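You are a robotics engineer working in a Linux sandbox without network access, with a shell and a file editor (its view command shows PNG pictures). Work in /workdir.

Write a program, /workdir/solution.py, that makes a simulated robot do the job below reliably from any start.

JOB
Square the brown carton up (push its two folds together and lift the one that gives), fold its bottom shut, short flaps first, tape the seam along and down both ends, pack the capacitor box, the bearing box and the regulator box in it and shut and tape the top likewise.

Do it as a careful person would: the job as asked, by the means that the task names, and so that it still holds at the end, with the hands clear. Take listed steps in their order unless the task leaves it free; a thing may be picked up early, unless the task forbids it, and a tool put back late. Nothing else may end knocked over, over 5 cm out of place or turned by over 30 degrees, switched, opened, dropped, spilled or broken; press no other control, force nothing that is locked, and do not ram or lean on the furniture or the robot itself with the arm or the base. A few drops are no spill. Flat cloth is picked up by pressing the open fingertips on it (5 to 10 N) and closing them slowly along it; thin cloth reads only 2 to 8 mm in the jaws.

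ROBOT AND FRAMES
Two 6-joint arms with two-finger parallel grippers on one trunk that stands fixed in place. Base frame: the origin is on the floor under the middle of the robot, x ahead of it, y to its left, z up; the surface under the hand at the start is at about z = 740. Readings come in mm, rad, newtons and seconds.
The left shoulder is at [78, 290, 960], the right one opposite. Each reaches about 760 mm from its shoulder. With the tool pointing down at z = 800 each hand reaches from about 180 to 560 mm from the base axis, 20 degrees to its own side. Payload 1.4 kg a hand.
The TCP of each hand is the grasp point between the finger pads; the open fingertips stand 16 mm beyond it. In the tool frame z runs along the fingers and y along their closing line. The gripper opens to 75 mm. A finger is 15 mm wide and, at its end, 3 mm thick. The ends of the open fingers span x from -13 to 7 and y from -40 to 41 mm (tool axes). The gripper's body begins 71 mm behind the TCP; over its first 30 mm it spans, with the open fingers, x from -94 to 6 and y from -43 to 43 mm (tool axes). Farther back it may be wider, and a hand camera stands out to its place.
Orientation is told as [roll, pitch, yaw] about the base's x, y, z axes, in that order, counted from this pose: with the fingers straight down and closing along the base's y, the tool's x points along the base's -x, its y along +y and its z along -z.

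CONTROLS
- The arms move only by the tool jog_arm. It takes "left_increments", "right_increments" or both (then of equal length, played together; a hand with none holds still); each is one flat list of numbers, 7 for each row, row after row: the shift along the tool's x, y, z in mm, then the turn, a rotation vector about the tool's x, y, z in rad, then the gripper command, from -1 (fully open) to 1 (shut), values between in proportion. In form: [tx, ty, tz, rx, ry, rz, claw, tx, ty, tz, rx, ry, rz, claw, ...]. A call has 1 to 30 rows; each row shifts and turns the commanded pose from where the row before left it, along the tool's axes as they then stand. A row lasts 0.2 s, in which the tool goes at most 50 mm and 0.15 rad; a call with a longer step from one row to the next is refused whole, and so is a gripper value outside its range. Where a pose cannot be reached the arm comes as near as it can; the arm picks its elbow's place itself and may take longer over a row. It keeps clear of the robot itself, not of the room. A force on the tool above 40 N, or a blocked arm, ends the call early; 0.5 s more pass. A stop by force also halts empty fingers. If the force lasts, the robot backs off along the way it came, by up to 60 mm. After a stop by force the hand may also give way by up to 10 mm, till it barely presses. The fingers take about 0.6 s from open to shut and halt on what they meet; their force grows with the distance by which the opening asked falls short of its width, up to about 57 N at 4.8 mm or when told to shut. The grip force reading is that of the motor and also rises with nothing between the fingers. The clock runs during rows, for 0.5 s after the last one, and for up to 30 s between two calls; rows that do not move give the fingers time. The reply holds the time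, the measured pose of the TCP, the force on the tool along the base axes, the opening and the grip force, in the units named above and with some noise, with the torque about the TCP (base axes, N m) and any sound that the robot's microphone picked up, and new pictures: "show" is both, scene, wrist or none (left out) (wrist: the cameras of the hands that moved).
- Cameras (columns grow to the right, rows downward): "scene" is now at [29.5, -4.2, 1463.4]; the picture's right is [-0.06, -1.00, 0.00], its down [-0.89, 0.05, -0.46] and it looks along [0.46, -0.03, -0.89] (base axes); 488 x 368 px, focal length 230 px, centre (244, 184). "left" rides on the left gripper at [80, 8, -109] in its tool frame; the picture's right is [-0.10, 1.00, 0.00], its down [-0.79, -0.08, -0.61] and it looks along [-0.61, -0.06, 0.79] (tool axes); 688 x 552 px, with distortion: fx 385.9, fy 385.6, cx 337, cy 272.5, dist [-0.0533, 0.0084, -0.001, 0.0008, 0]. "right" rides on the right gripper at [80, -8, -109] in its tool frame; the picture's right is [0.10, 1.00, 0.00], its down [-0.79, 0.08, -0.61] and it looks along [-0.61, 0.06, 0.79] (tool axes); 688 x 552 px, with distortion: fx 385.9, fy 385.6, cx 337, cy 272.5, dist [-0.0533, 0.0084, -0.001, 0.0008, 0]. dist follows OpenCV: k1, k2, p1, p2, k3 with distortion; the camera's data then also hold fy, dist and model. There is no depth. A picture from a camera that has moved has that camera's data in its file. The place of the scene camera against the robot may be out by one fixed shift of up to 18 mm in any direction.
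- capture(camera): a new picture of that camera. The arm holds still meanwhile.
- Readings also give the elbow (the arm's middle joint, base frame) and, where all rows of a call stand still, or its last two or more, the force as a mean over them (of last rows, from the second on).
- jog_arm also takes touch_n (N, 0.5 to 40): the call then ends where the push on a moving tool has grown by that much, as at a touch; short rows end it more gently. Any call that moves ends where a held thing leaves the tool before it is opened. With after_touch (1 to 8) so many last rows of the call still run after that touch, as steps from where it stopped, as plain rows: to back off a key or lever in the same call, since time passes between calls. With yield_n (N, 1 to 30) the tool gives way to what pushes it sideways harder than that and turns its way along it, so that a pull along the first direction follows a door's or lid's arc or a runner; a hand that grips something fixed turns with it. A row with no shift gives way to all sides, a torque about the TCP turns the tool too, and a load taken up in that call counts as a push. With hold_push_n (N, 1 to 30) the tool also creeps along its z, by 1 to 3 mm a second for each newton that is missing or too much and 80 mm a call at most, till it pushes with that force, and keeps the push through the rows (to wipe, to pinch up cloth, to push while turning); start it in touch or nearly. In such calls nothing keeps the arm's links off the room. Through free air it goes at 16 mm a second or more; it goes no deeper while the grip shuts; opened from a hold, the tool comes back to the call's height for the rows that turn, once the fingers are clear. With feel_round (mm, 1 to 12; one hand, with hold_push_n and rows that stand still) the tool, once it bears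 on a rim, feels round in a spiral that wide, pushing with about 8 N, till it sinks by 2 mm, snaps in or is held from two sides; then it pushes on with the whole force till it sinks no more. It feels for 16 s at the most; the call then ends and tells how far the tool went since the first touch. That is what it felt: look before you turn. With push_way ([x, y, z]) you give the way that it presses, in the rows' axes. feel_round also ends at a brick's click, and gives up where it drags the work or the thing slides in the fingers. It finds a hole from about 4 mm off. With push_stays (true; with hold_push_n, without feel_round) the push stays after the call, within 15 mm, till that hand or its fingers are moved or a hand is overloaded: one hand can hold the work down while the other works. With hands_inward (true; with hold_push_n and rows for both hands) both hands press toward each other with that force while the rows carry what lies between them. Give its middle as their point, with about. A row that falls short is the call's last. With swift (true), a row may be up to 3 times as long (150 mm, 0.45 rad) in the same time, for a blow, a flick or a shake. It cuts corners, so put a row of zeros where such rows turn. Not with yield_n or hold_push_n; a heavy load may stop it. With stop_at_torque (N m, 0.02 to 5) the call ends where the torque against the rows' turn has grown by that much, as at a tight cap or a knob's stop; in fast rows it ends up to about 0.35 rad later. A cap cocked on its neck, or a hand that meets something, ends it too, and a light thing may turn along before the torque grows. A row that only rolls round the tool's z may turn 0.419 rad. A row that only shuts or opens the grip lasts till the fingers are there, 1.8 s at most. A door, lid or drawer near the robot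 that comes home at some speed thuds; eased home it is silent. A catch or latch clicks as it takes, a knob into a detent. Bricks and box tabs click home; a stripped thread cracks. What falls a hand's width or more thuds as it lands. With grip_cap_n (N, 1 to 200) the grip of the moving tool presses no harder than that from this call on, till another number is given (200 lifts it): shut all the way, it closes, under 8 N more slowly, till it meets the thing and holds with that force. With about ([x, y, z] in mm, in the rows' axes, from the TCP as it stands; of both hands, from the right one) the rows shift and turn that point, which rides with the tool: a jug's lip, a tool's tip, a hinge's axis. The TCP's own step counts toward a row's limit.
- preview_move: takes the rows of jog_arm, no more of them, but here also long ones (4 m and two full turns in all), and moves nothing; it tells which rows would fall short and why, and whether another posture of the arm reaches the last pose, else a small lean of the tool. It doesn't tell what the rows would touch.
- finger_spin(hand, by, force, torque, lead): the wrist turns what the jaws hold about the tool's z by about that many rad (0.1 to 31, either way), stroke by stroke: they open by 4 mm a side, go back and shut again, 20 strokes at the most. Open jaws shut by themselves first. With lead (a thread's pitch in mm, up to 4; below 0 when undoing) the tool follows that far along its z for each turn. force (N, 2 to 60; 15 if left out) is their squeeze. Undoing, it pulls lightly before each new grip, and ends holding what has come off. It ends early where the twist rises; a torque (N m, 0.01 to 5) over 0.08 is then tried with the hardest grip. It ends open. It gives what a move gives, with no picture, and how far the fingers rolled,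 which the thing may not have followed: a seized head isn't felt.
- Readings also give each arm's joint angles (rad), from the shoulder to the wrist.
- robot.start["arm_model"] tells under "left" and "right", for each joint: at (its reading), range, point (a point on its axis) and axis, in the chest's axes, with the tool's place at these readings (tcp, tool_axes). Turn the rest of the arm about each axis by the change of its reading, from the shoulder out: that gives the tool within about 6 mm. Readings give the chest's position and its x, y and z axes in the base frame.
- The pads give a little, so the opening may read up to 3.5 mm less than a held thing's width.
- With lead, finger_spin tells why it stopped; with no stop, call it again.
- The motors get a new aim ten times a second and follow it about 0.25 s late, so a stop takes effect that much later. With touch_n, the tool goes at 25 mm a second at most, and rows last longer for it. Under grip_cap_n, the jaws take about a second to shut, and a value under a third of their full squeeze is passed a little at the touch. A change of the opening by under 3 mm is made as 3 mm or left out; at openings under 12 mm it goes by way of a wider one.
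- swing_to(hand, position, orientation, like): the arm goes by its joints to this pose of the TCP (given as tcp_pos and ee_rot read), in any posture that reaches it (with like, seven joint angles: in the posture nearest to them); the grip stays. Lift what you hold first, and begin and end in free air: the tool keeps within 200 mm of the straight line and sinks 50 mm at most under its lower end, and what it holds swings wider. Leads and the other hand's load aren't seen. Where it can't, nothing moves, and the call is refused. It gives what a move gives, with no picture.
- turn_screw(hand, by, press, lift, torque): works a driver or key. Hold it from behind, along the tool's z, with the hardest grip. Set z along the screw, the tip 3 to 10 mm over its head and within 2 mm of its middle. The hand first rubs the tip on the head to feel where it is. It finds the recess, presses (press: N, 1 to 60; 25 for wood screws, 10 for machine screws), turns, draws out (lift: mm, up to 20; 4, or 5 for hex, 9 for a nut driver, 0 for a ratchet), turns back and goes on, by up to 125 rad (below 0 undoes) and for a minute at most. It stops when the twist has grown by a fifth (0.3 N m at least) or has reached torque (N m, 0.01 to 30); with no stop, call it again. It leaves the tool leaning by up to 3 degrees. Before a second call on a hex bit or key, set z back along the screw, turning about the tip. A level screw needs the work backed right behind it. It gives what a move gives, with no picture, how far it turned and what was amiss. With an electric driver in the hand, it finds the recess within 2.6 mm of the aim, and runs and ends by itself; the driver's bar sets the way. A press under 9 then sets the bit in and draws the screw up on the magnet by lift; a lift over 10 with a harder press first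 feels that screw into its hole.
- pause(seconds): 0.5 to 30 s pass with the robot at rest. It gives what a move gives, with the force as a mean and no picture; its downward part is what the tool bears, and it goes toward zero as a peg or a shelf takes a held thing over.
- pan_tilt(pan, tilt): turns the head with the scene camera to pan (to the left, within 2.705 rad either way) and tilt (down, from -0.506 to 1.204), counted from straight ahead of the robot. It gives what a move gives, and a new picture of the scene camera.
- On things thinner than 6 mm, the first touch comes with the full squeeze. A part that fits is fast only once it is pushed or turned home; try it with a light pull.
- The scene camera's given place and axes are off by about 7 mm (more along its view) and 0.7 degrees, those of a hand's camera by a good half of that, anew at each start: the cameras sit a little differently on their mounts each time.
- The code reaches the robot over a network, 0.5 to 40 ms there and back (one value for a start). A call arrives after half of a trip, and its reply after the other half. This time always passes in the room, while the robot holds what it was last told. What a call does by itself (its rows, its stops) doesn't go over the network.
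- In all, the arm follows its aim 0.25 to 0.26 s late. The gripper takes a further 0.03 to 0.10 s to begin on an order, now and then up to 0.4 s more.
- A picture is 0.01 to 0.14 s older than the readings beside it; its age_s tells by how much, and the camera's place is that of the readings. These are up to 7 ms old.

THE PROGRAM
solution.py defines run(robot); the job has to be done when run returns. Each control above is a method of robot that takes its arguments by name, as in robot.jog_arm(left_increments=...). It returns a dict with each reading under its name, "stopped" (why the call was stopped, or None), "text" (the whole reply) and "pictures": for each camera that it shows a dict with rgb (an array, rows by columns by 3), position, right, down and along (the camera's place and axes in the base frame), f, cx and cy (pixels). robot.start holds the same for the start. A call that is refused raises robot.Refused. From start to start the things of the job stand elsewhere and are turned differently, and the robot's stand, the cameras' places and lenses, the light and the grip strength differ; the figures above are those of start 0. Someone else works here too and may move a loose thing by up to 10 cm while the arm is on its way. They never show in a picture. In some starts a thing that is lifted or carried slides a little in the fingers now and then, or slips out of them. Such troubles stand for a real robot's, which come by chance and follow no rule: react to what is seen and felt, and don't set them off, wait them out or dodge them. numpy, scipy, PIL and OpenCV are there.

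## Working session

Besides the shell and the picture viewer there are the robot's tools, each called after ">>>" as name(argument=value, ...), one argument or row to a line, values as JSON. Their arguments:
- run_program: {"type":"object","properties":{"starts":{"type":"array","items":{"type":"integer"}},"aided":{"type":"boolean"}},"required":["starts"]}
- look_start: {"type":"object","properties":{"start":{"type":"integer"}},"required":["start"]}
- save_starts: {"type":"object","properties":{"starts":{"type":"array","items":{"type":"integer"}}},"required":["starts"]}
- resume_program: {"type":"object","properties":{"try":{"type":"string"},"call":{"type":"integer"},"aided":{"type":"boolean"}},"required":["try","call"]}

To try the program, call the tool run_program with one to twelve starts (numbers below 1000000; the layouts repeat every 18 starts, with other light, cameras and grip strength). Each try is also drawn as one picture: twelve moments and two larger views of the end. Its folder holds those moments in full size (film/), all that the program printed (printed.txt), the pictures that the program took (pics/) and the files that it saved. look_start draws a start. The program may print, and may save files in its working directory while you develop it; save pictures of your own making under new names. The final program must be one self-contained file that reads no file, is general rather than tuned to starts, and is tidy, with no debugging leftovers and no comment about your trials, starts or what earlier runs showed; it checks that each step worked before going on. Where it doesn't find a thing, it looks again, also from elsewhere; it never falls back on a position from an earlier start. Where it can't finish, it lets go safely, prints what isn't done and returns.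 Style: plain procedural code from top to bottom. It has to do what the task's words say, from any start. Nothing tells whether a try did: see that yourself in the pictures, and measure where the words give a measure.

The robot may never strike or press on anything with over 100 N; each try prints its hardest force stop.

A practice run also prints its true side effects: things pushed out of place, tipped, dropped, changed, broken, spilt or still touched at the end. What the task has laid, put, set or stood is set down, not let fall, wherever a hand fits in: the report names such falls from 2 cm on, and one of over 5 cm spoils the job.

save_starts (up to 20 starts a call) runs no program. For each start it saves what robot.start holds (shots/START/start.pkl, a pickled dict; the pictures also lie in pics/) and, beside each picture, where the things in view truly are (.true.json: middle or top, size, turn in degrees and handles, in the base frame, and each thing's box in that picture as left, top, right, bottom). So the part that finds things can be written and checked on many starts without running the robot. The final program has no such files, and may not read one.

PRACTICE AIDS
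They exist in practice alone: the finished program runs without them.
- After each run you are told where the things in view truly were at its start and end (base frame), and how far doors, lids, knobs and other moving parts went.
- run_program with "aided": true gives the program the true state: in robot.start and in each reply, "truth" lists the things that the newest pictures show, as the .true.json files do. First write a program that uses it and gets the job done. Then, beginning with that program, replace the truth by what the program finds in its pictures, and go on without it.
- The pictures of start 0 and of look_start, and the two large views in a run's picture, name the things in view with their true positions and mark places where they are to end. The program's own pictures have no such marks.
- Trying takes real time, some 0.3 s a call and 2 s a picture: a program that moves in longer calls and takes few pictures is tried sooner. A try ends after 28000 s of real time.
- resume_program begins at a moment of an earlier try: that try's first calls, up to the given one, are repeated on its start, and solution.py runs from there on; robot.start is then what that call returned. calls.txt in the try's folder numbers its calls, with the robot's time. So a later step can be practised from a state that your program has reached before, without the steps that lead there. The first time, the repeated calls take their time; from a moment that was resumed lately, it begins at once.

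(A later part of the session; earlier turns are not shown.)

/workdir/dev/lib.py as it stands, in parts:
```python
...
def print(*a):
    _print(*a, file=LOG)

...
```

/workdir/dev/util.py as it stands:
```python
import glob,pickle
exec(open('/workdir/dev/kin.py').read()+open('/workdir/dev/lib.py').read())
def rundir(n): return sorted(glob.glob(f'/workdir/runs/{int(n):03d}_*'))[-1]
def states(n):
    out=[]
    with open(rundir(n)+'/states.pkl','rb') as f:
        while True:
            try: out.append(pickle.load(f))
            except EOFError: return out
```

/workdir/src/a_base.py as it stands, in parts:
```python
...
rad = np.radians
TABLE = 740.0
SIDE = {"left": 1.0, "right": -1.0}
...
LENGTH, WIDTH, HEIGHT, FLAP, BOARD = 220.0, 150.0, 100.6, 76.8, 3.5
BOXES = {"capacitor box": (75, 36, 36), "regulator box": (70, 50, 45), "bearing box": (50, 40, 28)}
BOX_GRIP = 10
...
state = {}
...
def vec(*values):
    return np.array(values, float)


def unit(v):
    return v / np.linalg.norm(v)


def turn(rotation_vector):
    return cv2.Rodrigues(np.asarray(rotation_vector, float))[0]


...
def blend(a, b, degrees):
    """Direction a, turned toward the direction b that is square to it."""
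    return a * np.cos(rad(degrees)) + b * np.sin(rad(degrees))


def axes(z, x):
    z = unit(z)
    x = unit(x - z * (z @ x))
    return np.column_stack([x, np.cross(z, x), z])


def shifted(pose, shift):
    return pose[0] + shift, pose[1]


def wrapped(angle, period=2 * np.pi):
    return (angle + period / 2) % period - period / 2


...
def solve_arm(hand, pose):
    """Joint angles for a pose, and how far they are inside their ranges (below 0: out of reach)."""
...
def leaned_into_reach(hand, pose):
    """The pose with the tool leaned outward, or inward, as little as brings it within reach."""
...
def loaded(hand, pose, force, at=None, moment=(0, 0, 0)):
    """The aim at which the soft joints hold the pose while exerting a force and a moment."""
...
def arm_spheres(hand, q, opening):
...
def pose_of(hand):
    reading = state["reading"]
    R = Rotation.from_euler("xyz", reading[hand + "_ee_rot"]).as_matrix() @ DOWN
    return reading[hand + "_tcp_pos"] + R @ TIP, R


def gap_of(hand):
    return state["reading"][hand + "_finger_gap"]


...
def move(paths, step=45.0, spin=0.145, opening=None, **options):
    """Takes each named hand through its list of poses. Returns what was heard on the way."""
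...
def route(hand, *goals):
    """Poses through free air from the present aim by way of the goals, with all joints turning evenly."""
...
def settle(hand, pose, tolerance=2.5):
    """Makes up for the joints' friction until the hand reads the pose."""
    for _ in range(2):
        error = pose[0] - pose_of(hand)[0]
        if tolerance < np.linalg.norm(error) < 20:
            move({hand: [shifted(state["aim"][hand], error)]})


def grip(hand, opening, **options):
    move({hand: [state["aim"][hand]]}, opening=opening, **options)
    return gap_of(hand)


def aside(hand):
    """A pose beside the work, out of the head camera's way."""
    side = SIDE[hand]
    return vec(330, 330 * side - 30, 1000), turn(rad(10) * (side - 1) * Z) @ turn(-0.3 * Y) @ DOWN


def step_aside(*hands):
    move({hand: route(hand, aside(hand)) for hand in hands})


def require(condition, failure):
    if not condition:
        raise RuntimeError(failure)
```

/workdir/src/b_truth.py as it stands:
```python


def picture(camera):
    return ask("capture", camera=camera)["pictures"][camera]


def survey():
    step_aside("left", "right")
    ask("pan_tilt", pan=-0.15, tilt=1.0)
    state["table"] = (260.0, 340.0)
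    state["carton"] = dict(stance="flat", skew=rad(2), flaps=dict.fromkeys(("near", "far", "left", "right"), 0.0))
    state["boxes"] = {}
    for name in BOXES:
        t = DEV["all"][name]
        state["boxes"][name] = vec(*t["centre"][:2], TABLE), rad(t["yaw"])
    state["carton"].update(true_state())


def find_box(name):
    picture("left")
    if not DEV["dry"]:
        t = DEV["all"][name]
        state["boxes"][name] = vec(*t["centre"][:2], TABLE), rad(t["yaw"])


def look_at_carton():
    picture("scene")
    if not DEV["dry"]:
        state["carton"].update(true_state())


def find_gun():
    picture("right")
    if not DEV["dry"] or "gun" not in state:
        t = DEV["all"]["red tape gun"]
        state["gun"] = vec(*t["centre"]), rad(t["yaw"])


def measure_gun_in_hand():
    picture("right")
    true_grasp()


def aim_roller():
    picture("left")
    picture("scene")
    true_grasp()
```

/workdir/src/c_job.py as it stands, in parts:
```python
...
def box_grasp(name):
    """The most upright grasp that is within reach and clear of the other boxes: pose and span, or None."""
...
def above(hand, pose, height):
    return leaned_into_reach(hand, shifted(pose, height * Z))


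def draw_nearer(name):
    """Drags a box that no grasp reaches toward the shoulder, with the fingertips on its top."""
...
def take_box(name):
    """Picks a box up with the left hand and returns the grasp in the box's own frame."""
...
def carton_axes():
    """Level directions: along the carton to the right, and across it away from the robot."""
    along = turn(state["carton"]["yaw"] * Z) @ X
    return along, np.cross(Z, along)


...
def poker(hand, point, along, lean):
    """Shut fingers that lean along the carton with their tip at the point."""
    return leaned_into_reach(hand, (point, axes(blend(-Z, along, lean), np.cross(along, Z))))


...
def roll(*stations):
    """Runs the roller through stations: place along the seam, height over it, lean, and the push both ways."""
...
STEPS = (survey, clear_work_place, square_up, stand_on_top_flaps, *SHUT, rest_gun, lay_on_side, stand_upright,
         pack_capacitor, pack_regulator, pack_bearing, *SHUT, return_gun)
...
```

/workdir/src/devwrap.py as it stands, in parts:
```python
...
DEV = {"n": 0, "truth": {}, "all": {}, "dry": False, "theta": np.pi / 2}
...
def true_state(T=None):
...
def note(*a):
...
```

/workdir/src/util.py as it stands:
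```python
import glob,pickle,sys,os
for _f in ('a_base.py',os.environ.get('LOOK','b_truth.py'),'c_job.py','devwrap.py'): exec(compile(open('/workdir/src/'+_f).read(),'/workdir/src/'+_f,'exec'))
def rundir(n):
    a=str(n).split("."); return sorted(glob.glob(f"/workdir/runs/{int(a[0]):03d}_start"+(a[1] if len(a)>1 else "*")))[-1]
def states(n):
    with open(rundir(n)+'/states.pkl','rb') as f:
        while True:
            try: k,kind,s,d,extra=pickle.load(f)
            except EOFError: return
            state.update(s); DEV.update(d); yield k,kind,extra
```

```bash
cd /workdir/src
cat > /tmp/g.py <<'E'
exec(open('/workdir/src/util.py').read())
def test(hand,at,yaw,end,beta,beta2,pitch,roll,op,total=88):
    s=SIDE[hand]; res=[]
    for t in np.linspace(0,1,7):
        way=min(t*1.2,1); an=rad(total*t)
        C=turn((yaw+way*(rad(-90)-yaw))*Z)@turn(-an*X)
        mid=vec(*at,867)*(1-way)+vec(*end,817)*way
        mid[2]=740+127*np.cos(an)+78*np.sin(an)+12*np.sin(np.pi*t)
        e=blend(Y,-Z,pitch); a=s*X
        R=axes(blend(a,e,beta+(beta2-beta)*min(1,2*t)),e-a)@turn(rad(roll)*Z)
        for spare in ((0,25) if t in(0,1) else (0,)):
            pose=mid-C@a*(113.5+spare),C@R
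            q,m=solve_arm(hand,pose); m2=solve_arm(hand,loaded(hand,pose,C@a*10*(spare==0)))[1] if m>0 else m
            S=arm_spheres(hand,q,op)
            L=(S[:,:3]-mid)@C+38*Z
            d=np.linalg.norm(np.maximum(np.abs(L)-(113.5,78.5,89),0),axis=1)-S[:,3]
            far=np.linalg.norm((S[:,:3]-pose[0])@pose[1]*(1,0,1),axis=1)>35
            lf=(573+(S[:,2]-740)*.364-S[:,0])*.94-S[:,3]
            res.append((min(m,m2)*100,d[far].min(),(S[:,2]-S[:,3]).min()-740,lf.min()))
    return np.min(res,0)
for beta in (45,50,55):
  for beta2 in (35,45,55):
    for pitch in (15,22,30,38):
        r=np.min([test('right',at,rad(y),(420,-70),beta,beta2,pitch,90,0) for at,y in (((405,-240),-61),((425,-245),-68))],0)
        if r[0]>-5: print(beta,beta2,pitch,r.round())
E
python3 /tmp/g.py
```

```text
50 35 22 [-2.  9. 67. 35.]
50 35 30 [-1.  9. 61. 23.]
50 45 22 [-2.  9. 67. 35.]
50 45 30 [-1.  9. 75. 18.]
50 55 22 [-2.  6. 67. 35.]
50 55 30 [-3.  6. 76. 15.]
55 35 15 [12.  6. 54. 48.]
55 35 22 [17.  6. 69. 35.]
55 35 30 [-1.  6. 61. 23.]
55 45 15 [12.  6. 54. 51.]
55 45 22 [19.  6. 69. 35.]
55 45 30 [-1.  6. 75. 18.]
55 55 15 [12.  6. 54. 54.]
55 55 22 [18.  6. 69. 35.]
55 55 30 [-3.  6. 76. 15.]
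```

```bash
cd /workdir/src; ./sub a_base.py <<'E'
    if opening is not None:
        state["opening"].update(dict.fromkeys(paths, opening))
===>
    if opening is not None:
        state["opening"].update(dict.fromkeys(paths, opening))
    holding = [hand for hand in paths if opening is None and holds(hand)]
=====
        done = int(
===>
        require(all(map(holds, holding)), "what was held slipped out of the fingers")
        done = int(
=====
def cut_into_rows
===>
def holds(hand):
    return state["opening"][hand] == 0 and gap_of(hand) > 1


def cut_into_rows
E
./sub c_job.py <<'E'
    for _ in range(6):
        grasp = box_grasp(name)
...
    raise RuntimeError(f"the {name} could not be picked up")
===>
    for _ in range(5):
        grasp, expected = box_grasp(name), state["boxes"][name][0]
        if grasp is None:
            draw_nearer(name)
            continue
        move({"left": route("left", above("left", grasp[0], 75))}, opening=75)
        find_box(name)
        if box_grasp(name) and np.linalg.norm(state["boxes"][name][0] - expected) < 25:
            break
    else:
        raise RuntimeError(f"the {name} cannot be reached")
    pose, span = box_grasp(name)
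    move({"left": route("left", above("left", pose, 45)) + [pose]}, step=25, opening=span + 25)
    settle("left", pose, 4)
    require(abs(grip("left", 0, grip_cap_n=BOX_GRIP) - span) < 6, f"the {name} was missed")
    tip = pose_of("left")[0]
    move({"left": [above("left", pose_of("left"), 80)]})
    place, yaw = state["boxes"].pop(name)
    return turn(-yaw * Z) @ (tip - place), turn(-yaw * Z) @ pose[1]
=====
def clear_work_place():
===>
def clear_work_place():
    locate_boxes()
=====
def at_folds(middle, along, spare, height, force=0.0):
...
def together
===>
def at_folds(middle, along, spare, height, force=0.0, press=0.0):
    left, right = (middle + reach * along + height * Z for reach in (-LENGTH / 2 - spare, LENGTH / 2 + WIDTH + spare))
    return {"left": loaded("left", poker("left", left, along, 10), force * along - press * Z),
            "right": loaded("right", poker("right", right, along, 0), -force * along - press / 2 * Z)}


def together
=====
    move(together(at_folds(middle, along, 16, -6)), step=20)
    move(together(*(at_folds(middle + t * (goal - middle), unit(along * (1 - t) - Y * t), 0, -2, 6)
===>
    move(together(at_folds(middle, along, 16, -2, 0, 4)), step=20)
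    move(together(*(at_folds(middle + t * (goal - middle), unit(along * (1 - t) - Y * t), 0, -2, 7, 4)
=====
    def station(force, angle, lean):
...
    last = station(0, 50, 40)
===>
    def station(force, angle, lean, other=-15):
        fold = start + WIDTH * (blend(along, Z, angle) - blend(along, Z, 2))
        return {"left": loaded("left", poker("left", stop, along, lean), force * along - 5 * Z),
                "right": loaded("right", poker("right", fold, along, other), force * unit(stop - fold))}

    def span_after(*stations, spin=0.07):
        move(together(*(station(*numbers) for numbers in stations)), step=12, spin=spin)
        note("span", np.linalg.norm(pose_of("left")[0] - pose_of("right")[0]))
        return np.linalg.norm(pose_of("left")[0] - pose_of("right")[0])

    flat = span_after((9, 2, 10, 0), (9, 24, 14, 2))
    for rocking in 3 * (((6, 12), (22, 4), (12, -10), (4, -2)), ((12, 14), (0, 6), (24, -8), (20, 10))):
        span_after((25.5, 24, 14, 2))
        span_after(*((25.5, 24, *leans) for leans in rocking), spin=0.04)
        if span_after((9, 24, 14, 2), (9, 32, 18, 2)) < flat - 8:
            break
        span_after((9, 24, 14, 2))
    else:
        require(False, "the folds did not give")
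    span_after((6, 38, 30, -4), (4, 45, 40, -6), (3, 60, 50, -10), (2, 75, 62), (3, 90, 62), (3, 105, 62), (3, 120, 62), (3, 132, 62))
    last = station(0, 50, 40)
=====
    roll((0, 12, 5, -1, 8), (-60, 12, 20, -0.5, 6), (-90, 12, 30, -0.3, 5))
...
    picture("left")
===>
    roll((0, 12, 5, -1, 8), (-60, 12, 12, -0.5, 6), (-95, 12, 16, -0.3, 5))
    roll((-112, 12, 18, -0.3, 4), (-124, 5, 20, 0, 1), (-130, -7, 20, 0, 0))
    roll((-124, -8, 22, 2, 0))
    roll((-124, -14, 35, 3, 0))
    roll((-124, -20, 45, 3, 0), (-124, -28, 54, 4, 0))
    roll((-124, -60, 54, 4, 0))
    picture("left")
=====
    for lean in (35, 25, 15):
===>
    for lean in (42, 34, 26, 18):
=====
    goal = vec(430, -70, TABLE)

===>
    goal = vec(420, -70, TABLE)

=====
        for hand, lean in (("left", 24), ("right", 66)):
            inward, forward = SIDE[hand] * C @ X, C @ blend(Y, -Z, 21)
            R = axes(blend(inward, forward, lean), SIDE[hand] * (forward - inward))
===>
        for hand, lean, twist in (("left", 24, 0), ("right", 55 - 13 * way, np.pi / 2)):
            inward, forward = SIDE[hand] * C @ X, C @ blend(Y, -Z, 21)
            R = axes(blend(inward, forward, lean), forward - inward) @ turn(twist * Z)
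=====
    state["opening"].update(left=56, right=0)
...
    note("down")
===>
    grip("right", 0)
    state["opening"]["left"] = 56
    move({hand: route(hand, above(hand, pose, 90), pose) for hand, pose in station(0, 0, 25).items()})
    move(together(station(0, 0), station(0, 10)), step=10)
    note("squeezed")
    move(together(*(station(angle, 10, lift=22) for angle in (0, 15, 30, 45))), step=20, spin=0.1)
    note("half")
    move(together(*(station(angle, 10, lift=15) for angle in (60, 75, 88))), step=20, spin=0.1)
    note("turned")
    move(together(station(90, 8, lift=-8), station(90, 0, lift=-3), station(90, 0, 30)), step=12)
    note("down")
=====
def pack_box(name, offset, tilt, floor):
...
SHUT = 
===>
def pack_box(name, side):
    """Sets a box down on the carton's floor: against the far (side 1) or the near (-1) wall, or in the middle."""
    locate_boxes()
    tip, grasp = take_box(name)
    move({"left": route("left", aside("left"))})
    look_at_carton()
    along, across = carton_axes()
    _, width, height = BOXES[name]
    floor = state["carton"]["at"] + 2 * BOARD * Z + 4 * along
    upright = axes(blend(-Z, -along, 2), -along)
    tilt = turn(side * rad(22) * along)
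    edge = floor + side * (WIDTH / 2 + 2 - width) * across
    pose = edge + tilt @ (side * width / 2 * across + tip[2] * Z), tilt @ upright
    entry = [leaned_into_reach("left", (floor + (level + tip[2]) * Z, upright)) for level in (200, 110, 60)]
    move({"left": route("left", above("left", shifted(entry[0], -100 * along), 10), entry[0]) + entry[1:2]})
    picture("left")
    move({"left": [entry[2], shifted(pose, 12 * Z)]}, step=15)
    settle("left", shifted(pose, 12 * Z))
    move({"left": [shifted(state["aim"]["left"], -18 * Z)]}, step=10)
    note("down")
    grip("left", gap_of("left") + 9)
    move({"left": [shifted(pose, 30 * tilt @ Z)] + entry[::-1]}, step=25)
    picture("left")
    step_aside("left")
    state["packed"].append(name)


def pack_capacitor():
    pack_box("capacitor box", 1)


def pack_bearing():
    pack_box("bearing box", -1)


def pack_regulator():
    pack_box("regulator box", 0)
    look_at_carton()


SHUT = 
=====
pack_capacitor, pack_regulator, pack_bearing, *SHUT
===>
pack_capacitor, pack_bearing, pack_regulator, *SHUT
=====
def begin(robot):
===>
def let_go():
    """Takes the load off the arms, opens the fingers on all but the tape gun and draws the hands clear."""
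    if not holds("right"):
        state.pop("gun in hand", None)
    for hand in ["left"] + ["right"] * ("gun in hand" not in state):
        pose = pose_of(hand)
        move({hand: [pose]})
        grip(hand, min(75, gap_of(hand) + 12))
        move({hand: [above(hand, shifted(pose, -30 * pose[1][:, 2]), 50)]})
        step_aside(hand)


def attempt(step, tries=4):
    for left in reversed(range(tries)):
        try:
            return step()
        except RuntimeError as trouble:
            note("!!", step.__name__, trouble)
            if not left or "slipped" not in str(trouble):
                raise
            let_go()


def begin(robot):
=====
opening={hand: 75.0 for hand in SIDE})
===>
opening={hand: 75.0 for hand in SIDE}, packed=[])
E
./sub b_truth.py <<'E'
    state["boxes"] = {}
    for name in BOXES:
        t = DEV["all"][name]
        state["boxes"][name] = vec(*t["centre"][:2], TABLE), rad(t["yaw"])
    state["carton"].update(true_state())
===>
    state["carton"].update(true_state())


def locate_boxes():
    picture("scene")
    if not DEV["dry"] or "boxes" not in state:
        state["boxes"] = {}
        for name in set(BOXES) - set(state["packed"]):
            t = DEV["all"][name]
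            state["boxes"][name] = vec(*t["centre"][:2], TABLE), rad(t["yaw"])
E
./sub devwrap.py <<'E'
                STEPS[i]()
===>
                attempt(STEPS[i])
=====
        if a and a[0] == "roll":
===>
        for k in BOXES:
            if k in T and np.linalg.norm(T[k]["centre"] - c) < 100 and DEV["step"][:4] in ("pack", "fold", "retu") and a and a[0][0] != "F":
                more += [k[:3], (C.T @ (T[k]["centre"] - c)).round(), "%.0f/%.0f" % (np.degrees(wrapped(rad(T[k]["yaw"]) - np.arctan2(C[1, 0], C[0, 0]), np.pi)), T[k].get("tilt", 0))]
        if a and a[0] == "roll":
E
./mk 99
```

```text
clear_work_place/fla {'leaf': (5, 7, 'left')}
square_up/fla {'table': (-13, 51, 'left'), 'arms': (-9, 31, '(64, 97)')}
stand_on_top_flaps/lyi {'reach': (3, 55, 'right[ 1.1  0.6  2.8 -1.5  2.7 -1.3]')}
leave_tape/inv {'guncarton': (20, 163, 'right')}
stand_upright/lyi {'pole': (25, 181, 'right')}
pack_bearing/upr {'reach': (5, 219, 'left[ 0.8  1.2  0.6  1.5  1.2 -0.5]')}
hold_far_edge/upr {'table': (11, 326, 'left')}
finish_tape/upr {'table': (11, 327, 'left')}
leave_tape/upr {'table': (11, 339, 'left'), 'guncarton': (21, 339, 'right')}
return_gun/upr {'guncarton': (30, 346, 'right')}
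dry end 348 calls 572 s 
```

```bash
cd /workdir/src; ls -la; wc -l *.py; cat a_base.py
```

```text
total 84
drwxr-xr-x 2 agent agent  4096 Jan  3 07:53 .
drwxr-xr-x 9 agent agent  4096 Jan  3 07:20 ..
-rw-r--r-- 1 agent agent 10693 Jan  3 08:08 a_base.py
-rw-r--r-- 1 agent agent  1256 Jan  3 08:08 b_truth.py
-rw-r--r-- 1 agent agent 25643 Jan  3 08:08 c_job.py
-rw-r--r-- 1 agent agent  6449 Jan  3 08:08 devwrap.py
-rw-r--r-- 1 agent agent  4050 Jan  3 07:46 dry.py
-rwxr-xr-x 1 agent agent   361 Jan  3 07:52 mk
-rwxr-xr-x 1 agent agent   399 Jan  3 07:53 rel
-rwxr-xr-x 1 agent agent   502 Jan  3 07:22 sub
-rwxr-xr-x 1 agent agent   484 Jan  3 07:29 tr
-rw-r--r-- 1 agent agent   554 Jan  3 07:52 util.py
  268 a_base.py
   52 b_truth.py
  577 c_job.py
  150 devwrap.py
   58 dry.py
   10 util.py
 1115 total
"""Squares up a flat carton, shuts and tapes its bottom, packs three boxes and shuts and tapes its top.

Lengths are in mm, forces in N, moments in N m. A hand's pose is (fingertip position, tool axes).
"""
import itertools
import re

import cv2
import numpy as np
from scipy.optimize import least_squares
from scipy.spatial.transform import Rotation

X, Y, Z = np.eye(3)
rad = np.radians
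TABLE = 740.0

SIDE = {"left": 1.0, "right": -1.0}
DOWN = np.diag([-1.0, 1.0, -1.0])
AHEAD = np.array([[0.0, 0, 1], [0, 1, 0], [-1, 0, 0]])
TIP = 16 * Z
JOINT_LOW = np.array([-2.583, -1.535, 0.035, -1.535, 0.035, -2.059])
JOINT_HIGH = np.array([3.019, 2.059, 3.054, 1.535, 3.106, 2.059])
JOINT_STIFFNESS = np.array([80.0, 80, 80, 10, 10, 10])

LENGTH, WIDTH, HEIGHT, FLAP, BOARD = 220.0, 150.0, 100.6, 76.8, 3.5
BOXES = {"capacitor box": (75, 36, 36), "regulator box": (70, 50, 45), "bearing box": (50, 40, 28)}
BOX_GRIP = 10
STOCK_EDGE = 262.0
HOLD_BACK, PUSH_RADIUS, DEEPEST = 45.0, 62.0, 162.0
TAPE_PLACE, TAPE_YAW = np.array([392.0, -240.0, TABLE]), rad(-64)
PACK_YAW = rad(-72)

GUN_HALF, GUN_WEIGHT = 29.0, 5.5
ROLLER, GUN_BALANCE = np.array([141.5, -50.5, 0]), np.array([10.0, -10, -3])
GUN_GRASP = np.array([-42.0, -17, -20]), Rotation.from_euler("xy", (180, -20), degrees=True).as_matrix()

state = {}


# ---------------------------------------------------------------- geometry

def vec(*values):
    return np.array(values, float)


def unit(v):
    return v / np.linalg.norm(v)


def turn(rotation_vector):
    return cv2.Rodrigues(np.asarray(rotation_vector, float))[0]


def turn_between(a, b):
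    return Rotation.from_matrix(a.T @ b).as_rotvec()


def blend(a, b, degrees):
    """Direction a, turned toward the direction b that is square to it."""
    return a * np.cos(rad(degrees)) + b * np.sin(rad(degrees))


def axes(z, x):
    z = unit(z)
    x = unit(x - z * (z @ x))
    return np.column_stack([x, np.cross(z, x), z])


def shifted(pose, shift):
    return pose[0] + shift, pose[1]


def wrapped(angle, period=2 * np.pi):
    return (angle + period / 2) % period - period / 2


# ---------------------------------------------------------------- the arms

def arm_chain(hand, q):
    """Place and axes of each link from the shoulder out, and last those of the fingertip."""
    side = SIDE[hand]
    turns = (-side * q[0] * Z, q[1] * Y, (q[2] - np.pi / 2) * Y, q[3] * Y,
             side * (q[4] - np.pi / 2) * Z, -side * q[5] * X)
    links = ((20, 0, 0), (0, 0, 264), (245, 0, 60), (74, 0, 0), (0, 0, 0), (182.3, 0, -44))
    p, R, chain = vec(60, 300 * side, 960), np.eye(3), []
    for joint, link in zip(turns, links):
        R = R @ turn(joint)
        chain.append((p, R))
        p = p + R @ link
    return chain + [(p, R @ AHEAD)]


def solve_arm(hand, pose):
    """Joint angles for a pose, and how far they are inside their ranges (below 0: out of reach)."""
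    side = SIDE[hand]
    wrist = pose[0] - pose[1] @ (44, 0, 182.3) - (60, 300 * side, 960)
    azimuth = np.arctan2(wrist[1], wrist[0])
    M = turn(-azimuth * Z) @ pose[1] @ AHEAD.T
    yaw = np.arcsin(np.clip(M[1, 0], -1, 1))
    pitch = np.arctan2(-M[2, 0], M[0, 0])
    roll = np.arctan2(-M[1, 2], M[1, 1])
    out = np.hypot(wrist[0], wrist[1]) - 20 - 74 * np.cos(pitch)
    up = wrist[2] + 74 * np.sin(pitch)
    upper, fore, span = 264.0, np.hypot(245, 60), np.hypot(out, up)
    bend = np.arccos(np.clip((span ** 2 - upper ** 2 - fore ** 2) / (2 * upper * fore), -1, 1))
    shoulder = np.arctan2(out, up) - np.arctan2(fore * np.sin(bend), upper + fore * np.cos(bend))
    elbow = bend + np.arctan2(60, 245)
    q = vec(-side * azimuth, shoulder, elbow, pitch - shoulder - elbow + np.pi / 2,
            np.pi / 2 + side * yaw, -side * roll)
    return q, min((q - JOINT_LOW).min(), (JOINT_HIGH - q).min(), (upper + fore - span) / 100)


def reachable(hand, pose, margin=0.08):
    return solve_arm(hand, pose)[1] > margin


def leaned_into_reach(hand, pose):
    """The pose with the tool leaned outward, or inward, as little as brings it within reach."""
    across = unit(np.cross(pose[0] - (60, 300 * SIDE[hand], 0), Z))
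    for degrees in sorted(range(-60, 61, 2), key=abs):
        leaned = pose[0], turn(rad(degrees) * across) @ pose[1]
        if reachable(hand, leaned, 0.12):
            return leaned
    raise RuntimeError(f"the {hand} hand cannot reach {pose[0].round()}")


def loaded(hand, pose, force, at=None, moment=(0, 0, 0)):
    """The aim at which the soft joints hold the pose while exerting a force and a moment."""
    q = solve_arm(hand, pose)[0]
    at = pose[0] if at is None else at
    side = SIDE[hand]
    torques = [(R @ axis) @ (np.cross(at - p, force) / 1000 + moment)
               for (p, R), axis in zip(arm_chain(hand, q), (-side * Z, Y, Y, Y, side * Z, -side * X))]
    return arm_chain(hand, q + torques / JOINT_STIFFNESS)[-1]


def hand_spheres(hand, pose, opening):
    """Rows of x, y, z and radius that fill the fingers, the gripper's body and its camera."""
    y = 8 * SIDE[hand]
    parts = [np.linspace((-44, 0, -182, 31), (-44, 0, -121, 31), 3),
             np.linspace((0, y, -131, 7), (75, y, -131, 7), 7), [(86, y, -133, 17)]]
    parts += [np.linspace((-79, row, -102, 16), (-9, row, -102, 16), 4) for row in (-28, 0, 28)]
    for finger, t in itertools.product((-1, 1), np.linspace(0, 1, 9)):
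        r = 2 + 11 * t
        rest = finger * (opening / 2 + r), -2 - 75 * t, r
        parts.append(np.linspace((7 - r - 15 * t, *rest), (r - 13 - 65 * t, *rest), 4))
    spheres = np.vstack(parts)
    return np.c_[pose[0] + spheres[:, :3] @ pose[1].T, spheres[:, 3]]


def arm_spheres(hand, q, opening):
    _, (shoulder, _), (elbow, fore), (pitch, link), (wrist, _), _, pose = arm_chain(hand, q)
    knee = elbow + fore @ (50, 0, 58)
    links = ((shoulder, elbow, 42, 7), (elbow, knee, 50, 3), (knee, pitch, 38, 7),
             (pitch, wrist, 33, 3), (wrist, wrist + 60 * link[:, 2], 33, 3))
    return np.vstack([np.linspace((*a, r), (*b, r), n) for a, b, r, n in links]
                     + [hand_spheres(hand, pose, opening)])


def gap_between(some, others):
    return (np.linalg.norm(some[:, None, :3] - others[:, :3], axis=2) - some[:, None, 3] - others[:, 3]).min()


# ---------------------------------------------------------------- moving

def ask(control, **arguments):
    reply = getattr(state["robot"], control)(**arguments)
    state["reading"].update({name: value for name, value in reply.items() if name != "pictures"})
    return reply


def pose_of(hand):
    reading = state["reading"]
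    R = Rotation.from_euler("xyz", reading[hand + "_ee_rot"]).as_matrix() @ DOWN
    return reading[hand + "_tcp_pos"] + R @ TIP, R


def gap_of(hand):
    return state["reading"][hand + "_finger_gap"]


def holds(hand):
    return state["opening"][hand] == 0 and gap_of(hand) > 1


def cut_into_rows(paths, step, spin):
    """For each hand the pose at the end of each row; the hands pass their n-th poses together."""
    rows = {hand: [state["aim"][hand]] for hand in paths}
    for i in range(max(map(len, paths.values()))):
        legs = {}
        for hand, path in paths.items():
            (p, R), goal = rows[hand][-1], path[min(i, len(path) - 1)]
            legs[hand] = p, R, goal[0] - p, turn_between(R, goal[1])
        count = 1 + int(max(max(np.linalg.norm(way) / step, np.linalg.norm(twist) / spin)
                            for _, _, way, twist in legs.values()))
        for hand, (p, R, way, twist) in legs.items():
            rows[hand] += [(p + way * t, R @ turn(twist * t)) for t in np.arange(1, count + 1) / count]
    return {hand: poses[1:] for hand, poses in rows.items()}


def increments(hand, poses):
    numbers = []
    for (p, R), (to, Q) in zip([state["aim"][hand]] + poses, poses):
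        numbers += [*R.T @ (to - Q @ TIP - p + R @ TIP), *turn_between(R, Q), 1 - state["opening"][hand] / 37.5]
    return [float(number) for number in numbers]


def move(paths, step=45.0, spin=0.145, opening=None, **options):
    """Takes each named hand through its list of poses. Returns what was heard on the way."""
    if opening is not None:
        state["opening"].update(dict.fromkeys(paths, opening))
    holding = [hand for hand in paths if opening is None and holds(hand)]
    rows = cut_into_rows(paths, step, spin)
    heard = ""
    while any(rows.values()):
        reply = ask("jog_arm", **{hand + "_increments": increments(hand, rows[hand][:30]) for hand in rows}, **options)
        heard += " ".join(line for line in reply["text"].split("\n") if "heard" in line)
        trouble = reply["stopped"] or ("out of reach" if "out of reach" in reply["text"] else None)
        for hand in rows:
            state["aim"][hand] = pose_of(hand) if trouble else rows[hand][:30][-1]
        require(not trouble or "left the tool" in trouble, f"a move was stopped ({trouble})")
        require(all(map(holds, holding)), "what was held slipped out of the fingers")
        done = int(re.search(r"row (\d+)", trouble)[1]) - 1 if trouble else 30
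        rows = {hand: poses[done:] for hand, poses in rows.items()}
    return heard


def route(hand, *goals):
    """Poses through free air from the present aim by way of the goals, with all joints turning evenly."""
    path, q = [], solve_arm(hand, state["aim"][hand])[0]
    for goal in goals:
        end, margin = solve_arm(hand, goal)
        if margin < 0:
            raise RuntimeError(f"the {hand} hand cannot reach {goal[0].round()}")
        probe = [arm_chain(hand, angles)[-1] for angles in np.linspace(q, end, 9)]
        count = 1 + int(8 * max(max(np.linalg.norm(b[0] - a[0]) / 43, np.linalg.norm(turn_between(a[1], b[1])) / 0.139)
                                for a, b in zip(probe, probe[1:])))
        path += [arm_chain(hand, angles)[-1] for angles in np.linspace(q, end, count + 1)[1:]]
        q = end
    return path


def settle(hand, pose, tolerance=2.5):
    """Makes up for the joints' friction until the hand reads the pose."""
    for _ in range(2):
        error = pose[0] - pose_of(hand)[0]
        if tolerance < np.linalg.norm(error) < 20:
            move({hand: [shifted(state["aim"][hand], error)]})


def grip(hand, opening, **options):
    move({hand: [state["aim"][hand]]}, opening=opening, **options)
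    return gap_of(hand)


def aside(hand):
    """A pose beside the work, out of the head camera's way."""
    side = SIDE[hand]
    return vec(330, 330 * side - 30, 1000), turn(rad(10) * (side - 1) * Z) @ turn(-0.3 * Y) @ DOWN


def step_aside(*hands):
    move({hand: route(hand, aside(hand)) for hand in hands})


def require(condition, failure):
    if not condition:
        raise RuntimeError(failure)
```

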